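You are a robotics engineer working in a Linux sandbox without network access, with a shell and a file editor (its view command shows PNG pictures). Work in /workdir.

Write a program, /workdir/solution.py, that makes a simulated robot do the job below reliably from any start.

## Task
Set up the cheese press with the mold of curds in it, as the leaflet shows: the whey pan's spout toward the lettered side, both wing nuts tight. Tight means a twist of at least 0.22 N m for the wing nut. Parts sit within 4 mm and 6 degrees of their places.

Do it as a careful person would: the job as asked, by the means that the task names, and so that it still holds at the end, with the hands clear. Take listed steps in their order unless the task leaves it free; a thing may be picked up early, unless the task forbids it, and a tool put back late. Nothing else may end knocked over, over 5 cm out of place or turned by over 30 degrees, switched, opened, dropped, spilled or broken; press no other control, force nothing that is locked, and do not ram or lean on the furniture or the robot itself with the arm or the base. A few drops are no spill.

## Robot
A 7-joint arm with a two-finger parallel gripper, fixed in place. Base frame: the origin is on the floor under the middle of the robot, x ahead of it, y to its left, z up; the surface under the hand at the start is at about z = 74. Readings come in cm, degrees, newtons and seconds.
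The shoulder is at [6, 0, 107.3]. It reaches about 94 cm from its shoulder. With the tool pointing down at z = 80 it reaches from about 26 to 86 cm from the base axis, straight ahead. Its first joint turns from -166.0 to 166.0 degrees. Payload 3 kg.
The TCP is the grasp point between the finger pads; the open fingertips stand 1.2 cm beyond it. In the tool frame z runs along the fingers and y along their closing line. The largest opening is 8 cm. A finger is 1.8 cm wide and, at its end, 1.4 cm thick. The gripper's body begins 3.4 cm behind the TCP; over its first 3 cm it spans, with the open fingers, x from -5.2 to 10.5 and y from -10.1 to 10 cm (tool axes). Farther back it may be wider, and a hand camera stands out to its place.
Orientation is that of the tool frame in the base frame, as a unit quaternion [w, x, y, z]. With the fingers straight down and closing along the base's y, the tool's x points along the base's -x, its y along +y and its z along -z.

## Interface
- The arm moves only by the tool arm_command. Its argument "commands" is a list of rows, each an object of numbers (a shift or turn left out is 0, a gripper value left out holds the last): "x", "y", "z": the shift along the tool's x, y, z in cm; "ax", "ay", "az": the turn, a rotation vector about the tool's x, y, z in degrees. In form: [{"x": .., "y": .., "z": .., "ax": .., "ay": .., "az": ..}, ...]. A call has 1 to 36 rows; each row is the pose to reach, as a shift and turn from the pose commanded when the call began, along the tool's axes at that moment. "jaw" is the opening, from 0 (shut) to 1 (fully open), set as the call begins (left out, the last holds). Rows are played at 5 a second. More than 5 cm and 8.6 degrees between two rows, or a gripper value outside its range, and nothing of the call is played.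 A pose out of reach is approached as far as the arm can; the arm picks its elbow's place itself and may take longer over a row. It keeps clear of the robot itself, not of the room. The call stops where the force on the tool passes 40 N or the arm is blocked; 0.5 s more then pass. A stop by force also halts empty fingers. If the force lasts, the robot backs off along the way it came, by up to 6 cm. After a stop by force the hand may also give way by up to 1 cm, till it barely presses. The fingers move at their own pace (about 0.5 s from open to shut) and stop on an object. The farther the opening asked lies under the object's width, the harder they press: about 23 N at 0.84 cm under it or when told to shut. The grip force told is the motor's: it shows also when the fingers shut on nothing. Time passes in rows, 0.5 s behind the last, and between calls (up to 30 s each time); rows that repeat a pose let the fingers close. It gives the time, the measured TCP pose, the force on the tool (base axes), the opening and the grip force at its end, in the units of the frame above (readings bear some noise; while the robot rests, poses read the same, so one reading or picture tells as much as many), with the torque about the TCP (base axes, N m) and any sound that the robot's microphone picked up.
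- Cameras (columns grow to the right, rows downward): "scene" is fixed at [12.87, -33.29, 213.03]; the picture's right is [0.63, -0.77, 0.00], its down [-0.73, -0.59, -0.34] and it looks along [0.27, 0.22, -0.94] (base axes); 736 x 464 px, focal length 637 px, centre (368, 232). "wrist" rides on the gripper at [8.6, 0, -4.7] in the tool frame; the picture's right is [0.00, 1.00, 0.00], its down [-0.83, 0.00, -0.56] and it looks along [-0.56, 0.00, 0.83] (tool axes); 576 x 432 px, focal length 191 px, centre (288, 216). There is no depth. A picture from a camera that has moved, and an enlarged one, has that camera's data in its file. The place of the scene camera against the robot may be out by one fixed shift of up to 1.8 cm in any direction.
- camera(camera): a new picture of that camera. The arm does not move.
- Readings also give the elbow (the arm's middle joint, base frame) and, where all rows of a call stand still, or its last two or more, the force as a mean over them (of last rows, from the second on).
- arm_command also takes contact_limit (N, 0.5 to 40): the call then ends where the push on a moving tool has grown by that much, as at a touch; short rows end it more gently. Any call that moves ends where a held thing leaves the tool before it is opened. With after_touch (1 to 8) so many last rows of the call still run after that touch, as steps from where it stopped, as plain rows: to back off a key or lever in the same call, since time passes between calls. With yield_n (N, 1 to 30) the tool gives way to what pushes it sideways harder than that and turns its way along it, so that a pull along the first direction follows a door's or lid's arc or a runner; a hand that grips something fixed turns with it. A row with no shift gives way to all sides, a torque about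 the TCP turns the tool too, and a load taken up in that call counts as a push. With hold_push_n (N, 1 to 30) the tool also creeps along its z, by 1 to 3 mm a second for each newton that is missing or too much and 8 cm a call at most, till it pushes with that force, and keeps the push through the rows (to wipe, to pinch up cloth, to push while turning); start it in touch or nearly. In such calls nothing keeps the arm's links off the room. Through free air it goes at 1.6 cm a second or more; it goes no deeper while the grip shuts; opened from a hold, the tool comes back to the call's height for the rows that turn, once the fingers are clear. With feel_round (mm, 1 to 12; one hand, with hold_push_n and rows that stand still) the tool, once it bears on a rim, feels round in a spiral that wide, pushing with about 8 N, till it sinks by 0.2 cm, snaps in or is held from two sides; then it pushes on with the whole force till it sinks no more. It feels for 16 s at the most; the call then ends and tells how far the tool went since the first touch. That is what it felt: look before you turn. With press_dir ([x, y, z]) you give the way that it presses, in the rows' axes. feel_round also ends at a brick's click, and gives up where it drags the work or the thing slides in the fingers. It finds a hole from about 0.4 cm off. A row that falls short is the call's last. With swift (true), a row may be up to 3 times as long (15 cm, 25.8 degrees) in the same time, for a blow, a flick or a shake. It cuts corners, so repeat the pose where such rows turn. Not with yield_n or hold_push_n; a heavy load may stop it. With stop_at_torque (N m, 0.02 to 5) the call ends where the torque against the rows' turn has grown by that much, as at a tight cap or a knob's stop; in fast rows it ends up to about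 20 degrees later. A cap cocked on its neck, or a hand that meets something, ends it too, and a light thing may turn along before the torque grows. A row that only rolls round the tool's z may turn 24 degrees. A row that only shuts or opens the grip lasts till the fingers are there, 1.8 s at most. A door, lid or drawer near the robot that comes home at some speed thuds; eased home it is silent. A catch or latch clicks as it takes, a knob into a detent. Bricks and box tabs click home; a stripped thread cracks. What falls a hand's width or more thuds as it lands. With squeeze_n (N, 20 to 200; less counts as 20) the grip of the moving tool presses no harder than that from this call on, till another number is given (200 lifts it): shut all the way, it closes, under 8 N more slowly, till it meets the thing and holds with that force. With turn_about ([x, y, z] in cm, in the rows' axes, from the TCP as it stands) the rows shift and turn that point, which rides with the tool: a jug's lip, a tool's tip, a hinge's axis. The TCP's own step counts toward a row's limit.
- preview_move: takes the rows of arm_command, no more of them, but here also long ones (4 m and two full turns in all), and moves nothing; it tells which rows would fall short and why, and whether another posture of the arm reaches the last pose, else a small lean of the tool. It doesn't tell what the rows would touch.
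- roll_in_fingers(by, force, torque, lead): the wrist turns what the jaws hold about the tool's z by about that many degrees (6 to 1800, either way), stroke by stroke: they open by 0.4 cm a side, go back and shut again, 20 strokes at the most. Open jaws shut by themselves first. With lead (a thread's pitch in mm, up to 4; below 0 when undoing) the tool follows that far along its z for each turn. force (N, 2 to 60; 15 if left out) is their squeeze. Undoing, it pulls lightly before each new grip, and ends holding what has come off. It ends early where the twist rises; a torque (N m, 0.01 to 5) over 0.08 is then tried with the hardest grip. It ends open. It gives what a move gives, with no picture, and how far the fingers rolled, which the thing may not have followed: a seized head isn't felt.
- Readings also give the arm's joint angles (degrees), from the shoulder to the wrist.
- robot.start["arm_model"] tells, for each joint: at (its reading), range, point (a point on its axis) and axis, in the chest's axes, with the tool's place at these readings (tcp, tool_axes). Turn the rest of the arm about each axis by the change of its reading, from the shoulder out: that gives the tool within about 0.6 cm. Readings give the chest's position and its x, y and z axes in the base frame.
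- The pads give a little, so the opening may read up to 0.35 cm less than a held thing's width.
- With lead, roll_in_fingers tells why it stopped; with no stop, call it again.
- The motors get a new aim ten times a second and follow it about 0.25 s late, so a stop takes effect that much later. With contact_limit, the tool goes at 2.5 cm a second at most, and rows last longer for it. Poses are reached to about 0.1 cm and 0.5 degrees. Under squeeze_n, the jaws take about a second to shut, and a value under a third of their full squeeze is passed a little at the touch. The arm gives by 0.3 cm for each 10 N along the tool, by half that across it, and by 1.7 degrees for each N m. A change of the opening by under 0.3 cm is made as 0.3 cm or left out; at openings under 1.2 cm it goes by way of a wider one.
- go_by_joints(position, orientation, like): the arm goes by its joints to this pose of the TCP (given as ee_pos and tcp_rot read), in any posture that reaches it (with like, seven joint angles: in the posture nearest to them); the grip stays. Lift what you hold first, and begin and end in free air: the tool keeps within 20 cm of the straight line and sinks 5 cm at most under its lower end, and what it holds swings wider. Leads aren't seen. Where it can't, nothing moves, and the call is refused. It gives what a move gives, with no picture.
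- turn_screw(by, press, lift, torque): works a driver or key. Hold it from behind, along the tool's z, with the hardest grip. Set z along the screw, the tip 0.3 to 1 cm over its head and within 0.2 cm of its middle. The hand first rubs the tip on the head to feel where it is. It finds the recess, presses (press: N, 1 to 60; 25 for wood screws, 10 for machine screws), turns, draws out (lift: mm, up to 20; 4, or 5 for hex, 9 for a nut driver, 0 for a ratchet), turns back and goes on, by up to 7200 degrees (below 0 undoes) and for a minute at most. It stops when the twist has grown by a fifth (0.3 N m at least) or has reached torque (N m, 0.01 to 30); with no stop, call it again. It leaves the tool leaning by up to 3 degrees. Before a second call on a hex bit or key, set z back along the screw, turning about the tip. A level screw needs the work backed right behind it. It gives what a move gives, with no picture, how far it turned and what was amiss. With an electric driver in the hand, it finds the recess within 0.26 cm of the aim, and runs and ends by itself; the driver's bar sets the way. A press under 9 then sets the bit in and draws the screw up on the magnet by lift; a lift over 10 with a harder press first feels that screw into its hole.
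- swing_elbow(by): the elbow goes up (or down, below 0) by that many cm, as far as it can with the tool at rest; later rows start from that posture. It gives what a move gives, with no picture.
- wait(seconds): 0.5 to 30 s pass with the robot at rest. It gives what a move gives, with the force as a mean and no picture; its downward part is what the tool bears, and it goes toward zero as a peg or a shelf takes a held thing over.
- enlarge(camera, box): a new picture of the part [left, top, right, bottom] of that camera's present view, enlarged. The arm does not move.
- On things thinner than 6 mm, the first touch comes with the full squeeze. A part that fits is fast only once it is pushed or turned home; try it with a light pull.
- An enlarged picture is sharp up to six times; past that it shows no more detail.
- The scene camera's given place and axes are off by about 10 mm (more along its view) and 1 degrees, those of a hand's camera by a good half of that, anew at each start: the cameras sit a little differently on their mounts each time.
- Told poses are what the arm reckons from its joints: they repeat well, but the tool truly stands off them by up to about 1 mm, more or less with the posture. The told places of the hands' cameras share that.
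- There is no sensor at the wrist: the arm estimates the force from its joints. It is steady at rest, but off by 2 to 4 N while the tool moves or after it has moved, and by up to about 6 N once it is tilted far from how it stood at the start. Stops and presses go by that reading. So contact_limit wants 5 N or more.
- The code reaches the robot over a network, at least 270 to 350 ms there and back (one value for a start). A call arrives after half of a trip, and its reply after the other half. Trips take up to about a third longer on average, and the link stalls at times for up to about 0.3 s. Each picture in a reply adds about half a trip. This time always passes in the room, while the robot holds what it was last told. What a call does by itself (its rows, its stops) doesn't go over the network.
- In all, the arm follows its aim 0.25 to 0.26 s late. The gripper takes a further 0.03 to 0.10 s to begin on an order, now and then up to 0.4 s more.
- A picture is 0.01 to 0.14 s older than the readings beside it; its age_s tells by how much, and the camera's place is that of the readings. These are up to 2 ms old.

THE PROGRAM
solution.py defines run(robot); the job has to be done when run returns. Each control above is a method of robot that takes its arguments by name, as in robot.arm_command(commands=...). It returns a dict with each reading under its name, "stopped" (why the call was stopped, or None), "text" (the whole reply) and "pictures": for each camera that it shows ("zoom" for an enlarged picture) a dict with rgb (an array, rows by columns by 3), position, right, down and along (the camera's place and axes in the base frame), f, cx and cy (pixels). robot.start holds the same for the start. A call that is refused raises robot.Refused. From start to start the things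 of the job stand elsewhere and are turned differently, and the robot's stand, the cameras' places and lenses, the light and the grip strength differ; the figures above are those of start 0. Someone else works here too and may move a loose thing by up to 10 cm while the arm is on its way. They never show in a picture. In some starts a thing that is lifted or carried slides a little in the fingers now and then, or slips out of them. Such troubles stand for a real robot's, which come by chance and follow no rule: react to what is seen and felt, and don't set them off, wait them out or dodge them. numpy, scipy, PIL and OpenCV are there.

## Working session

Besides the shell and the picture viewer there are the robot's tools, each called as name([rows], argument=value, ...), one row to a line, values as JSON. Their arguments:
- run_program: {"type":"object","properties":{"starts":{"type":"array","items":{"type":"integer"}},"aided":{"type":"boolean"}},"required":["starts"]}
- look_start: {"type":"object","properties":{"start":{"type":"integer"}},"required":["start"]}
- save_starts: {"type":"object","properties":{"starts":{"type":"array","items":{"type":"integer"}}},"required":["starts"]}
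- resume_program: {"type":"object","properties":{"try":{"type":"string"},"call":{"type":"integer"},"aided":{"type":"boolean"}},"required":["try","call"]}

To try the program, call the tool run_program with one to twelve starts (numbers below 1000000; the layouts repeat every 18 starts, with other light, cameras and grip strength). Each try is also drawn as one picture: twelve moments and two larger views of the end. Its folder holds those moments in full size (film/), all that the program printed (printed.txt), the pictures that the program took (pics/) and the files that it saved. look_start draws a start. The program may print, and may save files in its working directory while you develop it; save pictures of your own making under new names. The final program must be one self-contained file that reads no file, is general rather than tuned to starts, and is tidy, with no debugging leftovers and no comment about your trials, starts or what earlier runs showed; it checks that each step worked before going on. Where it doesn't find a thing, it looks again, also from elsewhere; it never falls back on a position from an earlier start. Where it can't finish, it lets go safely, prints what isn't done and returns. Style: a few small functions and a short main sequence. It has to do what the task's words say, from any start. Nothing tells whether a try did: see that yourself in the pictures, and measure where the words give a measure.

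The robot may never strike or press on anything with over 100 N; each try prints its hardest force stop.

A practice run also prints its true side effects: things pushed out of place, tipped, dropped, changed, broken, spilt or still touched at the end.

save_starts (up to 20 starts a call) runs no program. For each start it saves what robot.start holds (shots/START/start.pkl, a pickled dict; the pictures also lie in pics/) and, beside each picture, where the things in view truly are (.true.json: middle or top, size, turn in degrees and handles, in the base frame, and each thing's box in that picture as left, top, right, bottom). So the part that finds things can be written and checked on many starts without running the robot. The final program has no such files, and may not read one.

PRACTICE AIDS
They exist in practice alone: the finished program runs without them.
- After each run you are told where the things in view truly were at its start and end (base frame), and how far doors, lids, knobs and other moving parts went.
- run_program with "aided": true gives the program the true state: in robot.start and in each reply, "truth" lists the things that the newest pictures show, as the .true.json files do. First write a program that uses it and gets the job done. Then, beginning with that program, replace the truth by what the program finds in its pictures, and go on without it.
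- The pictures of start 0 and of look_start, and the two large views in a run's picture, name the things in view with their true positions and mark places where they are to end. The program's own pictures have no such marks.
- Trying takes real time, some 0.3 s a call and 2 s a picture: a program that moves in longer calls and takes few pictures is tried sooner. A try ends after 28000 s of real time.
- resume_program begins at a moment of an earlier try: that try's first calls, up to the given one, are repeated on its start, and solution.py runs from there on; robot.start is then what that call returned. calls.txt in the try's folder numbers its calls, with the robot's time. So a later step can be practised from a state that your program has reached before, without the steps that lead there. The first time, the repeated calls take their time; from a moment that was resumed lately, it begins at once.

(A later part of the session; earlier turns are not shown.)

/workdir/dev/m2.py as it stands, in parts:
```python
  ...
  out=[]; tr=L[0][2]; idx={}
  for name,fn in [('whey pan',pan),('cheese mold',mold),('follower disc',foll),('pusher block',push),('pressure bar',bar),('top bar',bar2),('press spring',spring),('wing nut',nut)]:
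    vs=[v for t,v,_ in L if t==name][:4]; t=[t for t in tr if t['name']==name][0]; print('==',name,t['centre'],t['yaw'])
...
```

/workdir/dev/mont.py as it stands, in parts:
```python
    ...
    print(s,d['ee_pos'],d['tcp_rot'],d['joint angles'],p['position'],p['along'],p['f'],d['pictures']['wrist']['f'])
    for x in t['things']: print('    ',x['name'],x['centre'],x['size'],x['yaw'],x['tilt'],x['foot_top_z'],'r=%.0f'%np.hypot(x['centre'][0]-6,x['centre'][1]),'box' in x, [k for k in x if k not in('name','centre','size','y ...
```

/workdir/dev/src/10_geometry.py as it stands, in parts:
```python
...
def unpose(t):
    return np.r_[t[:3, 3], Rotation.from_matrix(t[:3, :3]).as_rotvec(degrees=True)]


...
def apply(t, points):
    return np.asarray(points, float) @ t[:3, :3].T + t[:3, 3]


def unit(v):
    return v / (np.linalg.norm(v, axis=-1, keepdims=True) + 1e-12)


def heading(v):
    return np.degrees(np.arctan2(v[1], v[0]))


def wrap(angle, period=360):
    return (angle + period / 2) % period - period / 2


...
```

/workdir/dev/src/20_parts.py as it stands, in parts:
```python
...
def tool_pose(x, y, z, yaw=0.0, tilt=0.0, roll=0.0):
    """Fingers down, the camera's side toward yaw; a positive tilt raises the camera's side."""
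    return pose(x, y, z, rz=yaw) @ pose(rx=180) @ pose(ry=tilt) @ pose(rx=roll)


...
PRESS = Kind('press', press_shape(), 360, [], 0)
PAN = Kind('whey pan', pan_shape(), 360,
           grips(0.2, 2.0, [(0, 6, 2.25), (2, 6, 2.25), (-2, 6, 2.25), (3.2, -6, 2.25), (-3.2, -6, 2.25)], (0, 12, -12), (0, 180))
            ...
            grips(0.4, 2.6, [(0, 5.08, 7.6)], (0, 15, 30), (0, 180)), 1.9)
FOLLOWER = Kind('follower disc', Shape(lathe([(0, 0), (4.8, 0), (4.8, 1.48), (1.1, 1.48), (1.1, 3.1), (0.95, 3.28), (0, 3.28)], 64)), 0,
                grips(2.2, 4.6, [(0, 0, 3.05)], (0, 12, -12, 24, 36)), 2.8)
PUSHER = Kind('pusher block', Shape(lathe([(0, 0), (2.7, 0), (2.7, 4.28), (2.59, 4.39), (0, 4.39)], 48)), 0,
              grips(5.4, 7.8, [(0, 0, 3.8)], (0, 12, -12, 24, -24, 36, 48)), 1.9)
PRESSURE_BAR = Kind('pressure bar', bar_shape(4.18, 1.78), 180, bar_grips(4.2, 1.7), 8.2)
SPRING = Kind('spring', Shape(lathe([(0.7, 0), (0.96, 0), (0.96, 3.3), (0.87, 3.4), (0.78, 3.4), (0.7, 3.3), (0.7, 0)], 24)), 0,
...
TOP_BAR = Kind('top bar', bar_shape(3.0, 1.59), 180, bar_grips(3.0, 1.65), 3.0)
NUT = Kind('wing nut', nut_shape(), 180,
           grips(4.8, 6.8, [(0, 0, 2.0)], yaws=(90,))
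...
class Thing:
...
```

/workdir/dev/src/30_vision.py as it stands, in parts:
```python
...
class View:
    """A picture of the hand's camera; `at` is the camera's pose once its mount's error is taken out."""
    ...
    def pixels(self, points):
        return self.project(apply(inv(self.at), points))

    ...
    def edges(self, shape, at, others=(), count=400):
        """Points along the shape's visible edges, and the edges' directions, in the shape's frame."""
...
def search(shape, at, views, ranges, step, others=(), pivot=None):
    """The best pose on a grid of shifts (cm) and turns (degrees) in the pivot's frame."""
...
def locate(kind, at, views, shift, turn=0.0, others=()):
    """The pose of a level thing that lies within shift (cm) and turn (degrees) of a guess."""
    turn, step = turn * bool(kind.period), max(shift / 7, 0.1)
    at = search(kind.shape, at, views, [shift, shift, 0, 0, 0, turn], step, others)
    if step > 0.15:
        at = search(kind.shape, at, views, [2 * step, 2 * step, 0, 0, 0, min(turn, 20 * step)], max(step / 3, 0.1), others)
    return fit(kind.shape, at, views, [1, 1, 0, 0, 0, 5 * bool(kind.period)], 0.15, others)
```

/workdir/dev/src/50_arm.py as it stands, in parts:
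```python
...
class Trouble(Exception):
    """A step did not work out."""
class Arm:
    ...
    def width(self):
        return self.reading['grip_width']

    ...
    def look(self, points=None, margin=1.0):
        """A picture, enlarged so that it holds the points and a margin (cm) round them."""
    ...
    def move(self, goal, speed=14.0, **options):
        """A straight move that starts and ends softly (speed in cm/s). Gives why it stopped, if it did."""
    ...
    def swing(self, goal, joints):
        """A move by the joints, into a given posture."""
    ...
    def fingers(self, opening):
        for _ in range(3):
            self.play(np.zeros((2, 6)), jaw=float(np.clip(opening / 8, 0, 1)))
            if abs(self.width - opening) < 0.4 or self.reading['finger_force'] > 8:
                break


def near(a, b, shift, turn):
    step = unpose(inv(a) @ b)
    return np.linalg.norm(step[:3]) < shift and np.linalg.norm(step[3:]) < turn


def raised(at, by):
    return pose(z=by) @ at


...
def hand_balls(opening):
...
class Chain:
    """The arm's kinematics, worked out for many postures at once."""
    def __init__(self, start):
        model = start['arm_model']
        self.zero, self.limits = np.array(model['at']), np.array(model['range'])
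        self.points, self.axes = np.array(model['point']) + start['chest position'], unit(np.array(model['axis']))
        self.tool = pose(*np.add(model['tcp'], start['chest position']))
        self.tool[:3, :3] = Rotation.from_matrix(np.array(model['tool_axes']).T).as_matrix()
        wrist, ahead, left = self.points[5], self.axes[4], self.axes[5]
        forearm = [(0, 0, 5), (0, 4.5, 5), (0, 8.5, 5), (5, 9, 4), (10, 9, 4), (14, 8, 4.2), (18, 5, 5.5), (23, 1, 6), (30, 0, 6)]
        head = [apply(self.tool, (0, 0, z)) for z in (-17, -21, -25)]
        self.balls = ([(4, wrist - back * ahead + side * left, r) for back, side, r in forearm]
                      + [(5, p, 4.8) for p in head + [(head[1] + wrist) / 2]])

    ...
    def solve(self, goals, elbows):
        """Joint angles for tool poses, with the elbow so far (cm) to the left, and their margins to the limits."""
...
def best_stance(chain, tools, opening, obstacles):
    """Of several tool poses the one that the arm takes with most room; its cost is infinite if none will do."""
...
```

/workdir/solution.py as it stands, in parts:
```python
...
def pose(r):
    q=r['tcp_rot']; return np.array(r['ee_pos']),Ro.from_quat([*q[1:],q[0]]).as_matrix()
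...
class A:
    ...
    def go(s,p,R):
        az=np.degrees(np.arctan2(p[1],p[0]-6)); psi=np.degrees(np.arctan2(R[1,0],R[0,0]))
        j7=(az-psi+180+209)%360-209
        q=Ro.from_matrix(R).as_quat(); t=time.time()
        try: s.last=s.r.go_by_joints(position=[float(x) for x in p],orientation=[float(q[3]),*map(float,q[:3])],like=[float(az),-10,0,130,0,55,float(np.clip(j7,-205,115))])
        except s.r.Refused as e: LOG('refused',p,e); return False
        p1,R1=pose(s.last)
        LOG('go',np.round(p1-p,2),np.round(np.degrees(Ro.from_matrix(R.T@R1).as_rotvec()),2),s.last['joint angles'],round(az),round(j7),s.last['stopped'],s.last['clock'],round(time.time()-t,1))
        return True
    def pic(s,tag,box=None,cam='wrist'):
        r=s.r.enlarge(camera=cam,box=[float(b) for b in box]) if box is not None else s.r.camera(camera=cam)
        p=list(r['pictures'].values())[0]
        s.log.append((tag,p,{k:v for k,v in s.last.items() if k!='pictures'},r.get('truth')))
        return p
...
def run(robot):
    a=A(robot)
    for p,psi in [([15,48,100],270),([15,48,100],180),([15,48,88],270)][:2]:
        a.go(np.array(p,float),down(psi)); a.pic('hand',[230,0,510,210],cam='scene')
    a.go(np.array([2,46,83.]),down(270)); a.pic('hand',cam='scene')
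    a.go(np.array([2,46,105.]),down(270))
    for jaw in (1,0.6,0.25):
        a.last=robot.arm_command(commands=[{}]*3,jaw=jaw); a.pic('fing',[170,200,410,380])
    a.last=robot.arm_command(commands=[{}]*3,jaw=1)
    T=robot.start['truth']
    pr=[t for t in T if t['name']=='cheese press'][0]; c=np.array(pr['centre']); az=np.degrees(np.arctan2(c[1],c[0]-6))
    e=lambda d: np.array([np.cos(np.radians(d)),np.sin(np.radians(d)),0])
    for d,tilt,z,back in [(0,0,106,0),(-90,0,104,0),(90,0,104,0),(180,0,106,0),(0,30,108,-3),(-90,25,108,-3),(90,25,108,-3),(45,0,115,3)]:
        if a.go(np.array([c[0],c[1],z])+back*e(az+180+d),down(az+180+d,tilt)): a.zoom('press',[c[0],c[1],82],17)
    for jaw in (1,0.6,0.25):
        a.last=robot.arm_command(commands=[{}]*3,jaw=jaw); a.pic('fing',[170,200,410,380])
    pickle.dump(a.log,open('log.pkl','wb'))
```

View /workdir/dev/a.png

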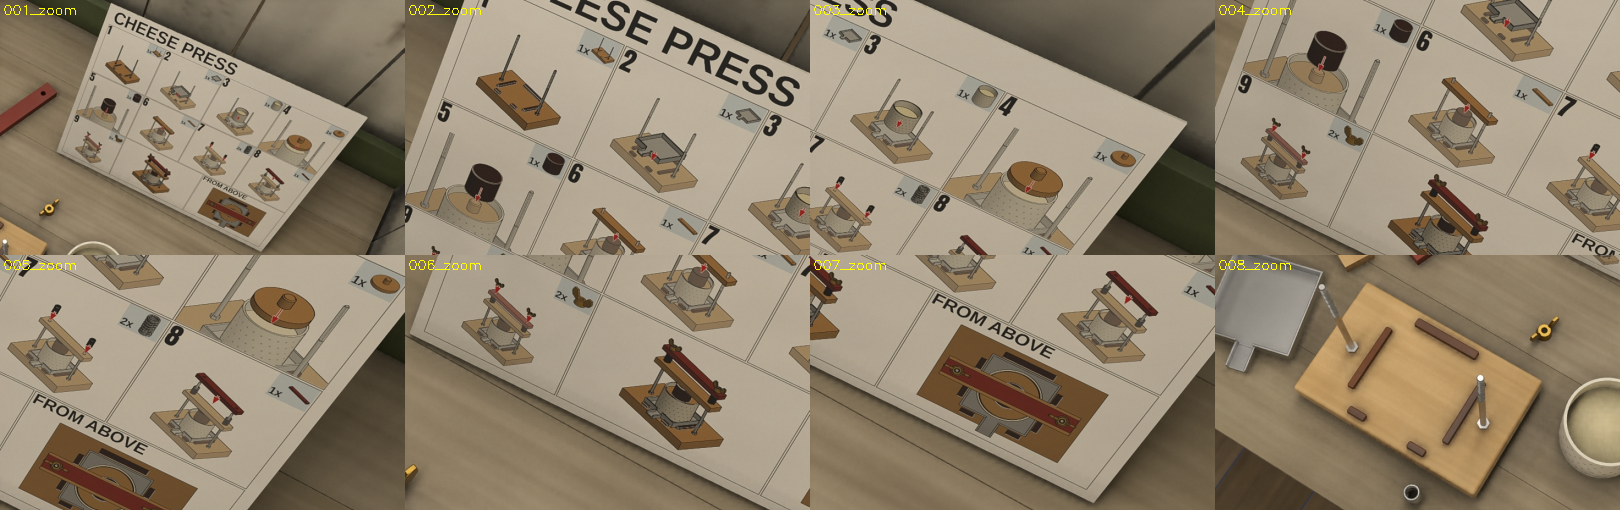

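```bash
cd /workdir; cat > dev/src/60_steps.py <<'E'


# ---------------------------------------------------------------- the job

SAFE = TABLE + 29.0
HELD = np.array([0.3, 0.05, 0.3, 1.5, 8.0, 1.0])


class Job:
    def __init__(self, robot):
        self.arm, self.chain = Arm(robot), Chain(robot.start)
        self.things, self.scenery, self.press = [], np.zeros((0, 3)), None
        self.held, self.hold = None, None

    def obstacles(self, without=None, axis=None):
        points = np.vstack([self.scenery] + [apply(t.at, t.kind.shape.cloud) for t in self.things if t is not without])
        if axis is not None:
            points = points[np.linalg.norm(points[:, :2] - axis[:2, 3], axis=1) > 0.7]
        return cKDTree(points)

    def others(self, thing):
        if self.held:
            self.held.at = self.arm.at @ self.hold
        return [(t.kind.shape, t.at) for t in self.things if t is not thing and near(t.at, thing.at, 30, 999)]

    def aloft(self, at, elbow):
        """The pose over another at which the hand and its load pass over everything, and its joint angles."""
        points = hand_balls(8.0)[:, :3]
        if self.held:
            points = np.vstack([points, apply(self.hold, self.held.kind.shape.points)])
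        at = raised(at, max(SAFE - apply(at, points)[:, 2].min(), 0))
        outward = unit(at[:2, 3] - self.chain.points[0, :2]) * np.sign(np.hypot(*at[:2, 3]) - 55)
        tools = np.array([pose(*-back * outward) @ at for back in range(0, 20, 2)])
        joints, margin = self.chain.solve(tools, np.full(len(tools), elbow))
        k = np.argmax((margin > 4) & (joints[:, 3] > 38))
        return tools[k], joints[k]

    def travel(self, at, elbow=0.0):
        """Up and across, to the air over a pose."""
        up = self.aloft(self.arm.at, 0.0)[0]
        if up[2, 3] > self.arm.at[2, 3] + 0.5:
            self.arm.go(up)
        self.arm.swing(*self.aloft(at, elbow))

    def calibrate(self):
        """Sees the press from all round, which gives its pose and the camera's mount error."""
        press, views = self.press, []
        middle = raised(press.at, 0)[:3, 3]
        outward = heading(middle - self.chain.points[0])
        for turn, tilt, height in (-90, 20, 34), (-90, 0, 31), (0, 0, 32), (0, 25, 34), (45, 0, 41), (90, 0, 31), (90, 20, 34), (175, 0, 32):
            self.travel(tool_pose(*middle + [0, 0, height], outward + 180 + turn, tilt))
            views.append(self.arm.look(apply(press.at, press.kind.shape.points)))
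        at = search(PRESS.shape, press.at, views, [1.5, 1.5, 0, 0, 0, 5], 0.4)
        for reach in 1.2, 0.3:
            at, quality = fit(PRESS.shape, at, views, [2, 2, 0, 0, 0, 5], reach, self.others(press), mount=self.arm.mount)
        if quality < 0.5:
            raise Trouble('the press cannot be made out')
        press.at = at

    def sight(self, thing, shift, turn):
        """Looks at a standing thing anew. Gives whether it is about where it was."""
        view = self.arm.look(apply(thing.at, thing.kind.shape.points), shift + 0.5)
        at, quality = locate(thing.kind, thing.at, [view], shift, turn, self.others(thing))
        if quality > 0.45:
            thing.at = at
        return quality > 0.45

    def stance(self, kind, grip, at, obstacles):
        return best_stance(self.chain, [at @ pose(rz=turn) @ grip.at for turn in kind.turns], grip.opening, obstacles)

    def choose(self, thing, seat):
        """The grip that suits both the place where a thing lies and its seat."""
        kind, best = thing.kind, (np.inf,)
        around, around_seat = self.obstacles(thing), self.obstacles(thing, seat)
        for grip in sorted(kind.grips, key=lambda g: g.cost):
            if grip.seats and grip.cost < best[0]:
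                pick, put = self.stance(kind, grip, thing.at, around), self.stance(kind, grip, seat, around_seat)
                if grip.cost + pick.cost + put.cost < best[0]:
                    best = grip.cost + pick.cost + put.cost, grip, pick, put
        if not np.isfinite(best[0]):
            raise Trouble(f'the {kind.name} cannot be reached')
        return best[1:]

    def pick(self, thing, grip, stance):
        arm = self.arm
        hold = inv(stance.at) @ thing.at
        self.travel(stance.at, stance.elbow)
        arm.fingers(grip.opening)
        for shift, height in (1.5, 6.0), (0.5, 2.5):
            if not self.sight(thing, shift, 8 * shift):
                raise Trouble(f'the {thing.kind.name} is not where it was')
            arm.go(raised(thing.at @ inv(hold), height))
        if arm.move(thing.at @ inv(hold), 2.5, contact_limit=8):
            raise Trouble(f'the fingers met something at the {thing.kind.name}')
        arm.fingers(0)
        if abs(arm.width - grip.width) > 0.45:
            raise Trouble(f'the grip missed the {thing.kind.name}')
        self.held, self.hold = thing, inv(arm.at) @ thing.at
        arm.go(raised(arm.at, 3), 6)
        self.inspect()

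    def inspect(self):
        """Measures how the part sits in the fingers."""
        arm, thing = self.arm, self.held
        shape = thing.kind.shape
        view = arm.look(apply(arm.at @ self.hold, shape.points))
        at, quality = fit(shape, arm.at @ self.hold, [view], HELD, 0.4, self.others(thing), arm.at)
        self.hold = inv(arm.at) @ at

    def carry_to(self, seat, height):
        """The tool's pose that brings the held part over a seat, turned as little as its symmetry allows."""
        now, period = self.arm.at @ self.hold, self.held.kind.period
        turn = heading((inv(seat) @ now)[:2, 0])
        return raised(seat, height) @ pose(rz=turn - wrap(turn, period) if period else turn) @ inv(self.hold)

    def put(self, seat, grip, stance):
        arm, thing = self.arm, self.held
        self.travel(stance.at, stance.elbow)
        self.inspect()
        arm.go(self.carry_to(seat, thing.kind.entry + 1.5))
        self.inspect()
        arm.go(self.carry_to(seat, thing.kind.entry + 0.5))
        arm.move(self.carry_to(seat, -0.3), 2.0, contact_limit=7)
        thing.at = arm.at @ self.hold
        NOTE('seat', thing.kind.name, unpose(inv(seat) @ thing.at), 'z', thing.at[2, 3] - TABLE)
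        if thing.kind is NUT:
            return
        arm.fingers(grip.opening)
        self.held, thing.seated = None, True
        thing.at = seat @ pose(rz=heading((inv(seat) @ thing.at)[:2, 0]))
        arm.go(raised(arm.at, 5), 8)
        self.sight(thing, 0.4, 3)

    def install(self, kind, x, z):
        seat = self.press.at @ pose(x, 0, z)
        if kind in (FOLLOWER, PUSHER):
            below = next(t for t in self.things if t.kind is (MOLD if kind is FOLLOWER else FOLLOWER))
            seat[:2, 3] = below.at[:2, 3]
        thing = min((t for t in self.things if t.kind is kind and not t.seated), key=lambda t: np.linalg.norm(t.at[:2, 3] - seat[:2, 3]))
        grip, pick, put = self.choose(thing, seat)
        self.pick(thing, grip, pick)
        self.put(seat, grip, put)
E
cat > dev/hook.py <<'E'


# ================================================================ development only
import pickle, time, base64, traceback
np.set_printoptions(precision=2, suppress=True, linewidth=200)
DEV = dict(calls=0, pics=0, truth=None, robot=None, job=None, clock=0)
NAMES = {'cheese press': PRESS, 'whey pan': PAN, 'cheese mold': MOLD, 'follower disc': FOLLOWER, 'pusher block': PUSHER,
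         'pressure bar': PRESSURE_BAR, 'press spring': SPRING, 'top bar': TOP_BAR, 'wing nut': NUT}


def NOTE(*a):
    with open('log.txt', 'a') as f:
        print(*[round(float(v), 2) if isinstance(v, (float, np.floating)) else v for v in a], file=f)


def true_pose(t):
    at = pose(*t['centre'][:2], t['foot_top_z'][0], rz=t['yaw'])
    return at @ pose(0, {'cheese press': -0.25, 'whey pan': 1.65}.get(t['name'], 0))


class Spy:
    def __init__(self, robot):
        self._r, self.start, self.Refused = robot, robot.start, robot.Refused
        DEV['truth'] = robot.start.get('truth')

    def __getattr__(self, name):
        def call(**k):
            try:
                r = getattr(self._r, name)(**k)
            except self._r.Refused as e:
                NOTE('   REFUSED', name, e)
                raise
            DEV['calls'] += 1
            if r.get('truth'):
                DEV['truth'] = r['truth']
            if r.get('pictures'):
                DEV['pics'] += 1
                for p in r['pictures'].values():
                    p['n'] = DEV['pics']
            if 'ee_pos' in r:
                DEV['clock'] = r['clock']
                o = {a: (round(b, 2) if isinstance(b, float) else b) for a, b in k.items() if a not in ('commands', 'position', 'orientation', 'like')}
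                d = np.array(list(k['commands'][-1].values())) if 'commands' in k else ''
                NOTE(f"   #{DEV['calls']} {r['clock']:.0f}s", name[:3], len(k.get('commands', [])), d, o or '', '->', np.array(r['ee_pos']), 'F', np.array(r['contact_force']).round(1),
                     'M', np.array(r['moment']), 'w', r['grip_width'], r['finger_force'], np.round(r['joint angles']).astype(int) if name == 'go_by_joints' else round(r['joint angles'][6]),
                     r['stopped'] or '', [l for l in r['text'].split('\n') if ':' not in l[:45] or 'sound' in l or 'heard' in l] or '')
            return r
        return call


_view_init = View.__init__
def _vi(self, picture, mount, opening):
    _view_init(self, picture, mount, opening)
    self.n = picture.get('n', 0)
View.__init__ = _vi


def overlay(view, items, name):
    im = np.ascontiguousarray(view.rgb[..., ::-1]).copy()
    for shape, at, others in items:
        pts, _ = view.edges(shape, at, others, 250)
        for u, v in view.pixels(apply(at, pts)):
            cv2.circle(im, (int(u * 16), int(v * 16)), 12, (0, 255, 0), -1, cv2.LINE_AA, 4)
    cv2.imwrite(name, im)


_fit = fit
def fit(shape, at, views, spread=LEVEL, reach=0.3, others=(), pivot=None, mount=None):
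    now, q = _fit(shape, at, views, spread, reach, others, pivot, mount)
    if DEV.get('quiet'):
        return now, q
    name = next((n for n, k in NAMES.items() if k.shape is shape), 'other')
    ts = [t for t in DEV['truth'] or [] if t['name'] == name]
    err = ''
    if ts:
        t = min(ts, key=lambda t: np.linalg.norm(true_pose(t)[:3, 3] - now[:3, 3]))
        err = ('err', now[:3, 3] - true_pose(t)[:3, 3], round(wrap(heading(now[:2, 0]) - t['yaw'], NAMES[name].period or 1e-9), 1), 'true tilt', t['tilt'])
    p = at if pivot is None else pivot
    NOTE(f' fit p{views[-1].n}', name, 'q', q, 'at', now[:3, 3], 'tilt', np.degrees(np.arccos(min(1, now[2, 2]))), 'moved', unpose(inv(p) @ now @ inv(at) @ p), *err,
         *(('mount', unpose(mount)) if mount is not None else ()))
    DEV['ov'] = DEV.get('ov', 0) + 1
    overlay(views[-1], [(shape, now, others)], f"ov{views[-1].n:03d}_{DEV['ov']:03d}_{name.split()[-1]}.jpg")
    return now, q


def from_truth(job):
    for t in DEV['truth']:
        if t['name'] in NAMES:
            kind, at = NAMES[t['name']], true_pose(t)
            if not any(o.kind is kind and near(o.at, at, 3, 999) for o in job.things):
                job.things.append(Thing(kind, at))
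        if t['name'] == 'leaflet':
            u, v = np.meshgrid(np.arange(-21, 21.1, 1), np.linspace(0, 1, 30))
            job.scenery = apply(true_pose(t), np.c_[u.ravel(), -9.6 + 13.5 * v.ravel(), 26.5 * v.ravel()])
    job.press = next(t for t in job.things if t.kind is PRESS)


def checkpoint(job, tag):
    state = dict(mount=job.arm.mount, bias=job.arm.bias, scenery=job.scenery, things=[(t.kind.name, t.at, t.seated) for t in job.things],
                 held=job.things.index(job.held) if job.held else None, hold=job.hold, calls=DEV['calls'], at=job.arm.at,
                 start={k: v for k, v in job.arm.robot.start.items() if k in ('arm_model', 'chest position')}, f=job.arm.lens['f'])
    pickle.dump(state, open(f'cp_{tag}.pkl', 'wb'))
    NOTE('== checkpoint', tag, 'call', DEV['calls'], 'clock', DEV['clock'], 'real', round(time.time() - DEV['t0']))


def restore(robot, blob):
    s = pickle.loads(base64.b64decode(blob))
    reading = robot.wait(seconds=0.5)
    robot.start = {**reading, **s['start'], 'pictures': robot.camera(camera='wrist')['pictures']}
    job = Job(robot)
    job.arm.mount[:], job.arm.bias, job.scenery, job.hold = s['mount'], s['bias'], s['scenery'], s['hold']
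    kinds = {k.name: k for k in NAMES.values()}
    job.things = [Thing(kinds[n], at, seated) for n, at, seated in s['things']]
    job.press = next(t for t in job.things if t.kind is PRESS)
    job.held = None if s['held'] is None else job.things[s['held']]
    return job
E
cat > dev/build.py <<'E'
"""build.py [main.py [checkpoint.pkl]] : solution.py from the sources, with the development hook if a main is given."""
import sys, glob, base64
text = ''.join(open(f).read() for f in sorted(glob.glob('/workdir/dev/src/*.py')))
if len(sys.argv) > 1:
    text += open('/workdir/dev/hook.py').read()
    if len(sys.argv) > 2:
        text += '\nBLOB = %r\n' % base64.b64encode(open(sys.argv[2], 'rb').read())
    text += '\n' + open(sys.argv[1]).read()
open('/workdir/solution.py', 'w').write(text)
compile(text, 'solution.py', 'exec')
print(text.count('\n'), 'lines')
E
cat > dev/main1.py <<'E'
def run(robot):
    DEV['t0'] = time.time()
    robot = Spy(robot)
    job = Job(robot)
    try:
        from_truth(job)
        job.calibrate()
        from_truth(job)
        checkpoint(job, 'cal')
        for n, step in enumerate(STEPS[:9]):
            job.install(*step)
            checkpoint(job, n)
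    except Exception:
        NOTE(traceback.format_exc())
        print(traceback.format_exc()[-300:])
E
python3 dev/build.py dev/main1.py
```

```text
882 lines
```

run_program(starts=[0], aided=true)

```text
start 0: the program ran to its end; ended at 203 s after 126 calls; force stops 0; side effects: none; picture: runs/009_start0/film.png
truly, at the start (base frame, cm): cheese press middle [47.3, 4.0, 85.5], turned -90.0 degrees; whey pan middle [39.8, 31.8, 75.0], turned 33.0 degrees; cheese mold middle [41.9, -18.3, 78.1], turned -29.0 degrees; follower disc middle [40.5, -40.3, 75.6], turned 78.0 degrees; pusher block middle [45.0, 49.0, 76.2], turned 13.0 degrees; pressure bar middle [54.6, 34.6, 74.9], turned -88.0 degrees; press spring middle [34.7, -7.1, 75.7], turned 166.0 degrees; press spring middle [59.7, -9.7, 75.7], turned -70.0 degrees; top bar middle [62.1, 27.2, 74.8], turned -97.0 degrees; wing nut middle [61.0, -21.9, 75.2], turned 139.0 degrees; wing nut middle [58.8, -32.3, 75.2], turned -102.0 degrees; leaflet middle [80.7, -20.7, 87.3], turned -88.0 degrees
truly, at the end (base frame, cm): cheese press middle [47.3, 4.0, 85.5], turned -90.0 degrees; whey pan middle [45.4, 4.1, 78.4], turned -90.0 degrees; cheese mold middle [47.1, 4.0, 81.9], turned 58.0 degrees; follower disc middle [47.1, 4.1, 84.8], turned 132.0 degrees; pusher block middle [47.0, 4.1, 86.8], turned -31.0 degrees; pressure bar middle [47.1, 4.0, 89.9], turned -90.0 degrees; press spring middle [34.7, -7.1, 75.7], turned 166.0 degrees; press spring middle [59.7, -9.7, 75.7], turned -70.0 degrees; top bar middle [62.1, 27.2, 74.8], turned -97.0 degrees; wing nut middle [61.0, -21.9, 75.2], turned 139.0 degrees; wing nut middle [58.8, -32.3, 75.2], turned -102.0 degrees
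e 700, in pick
    arm.go(raised(thing.at @ inv(hold), height))
    ~~~~~~^^^^^^^^^^^^^^^^^^^^^^^^^^^^^^^^^^^^^^
  File "solution.py", line 475, in go
    raise Trouble(f'the arm did not arrive ({self.reading["stopped"] or "out of reach"})')
<run_path>.Trouble: the arm did not arrive (out of reach)
```

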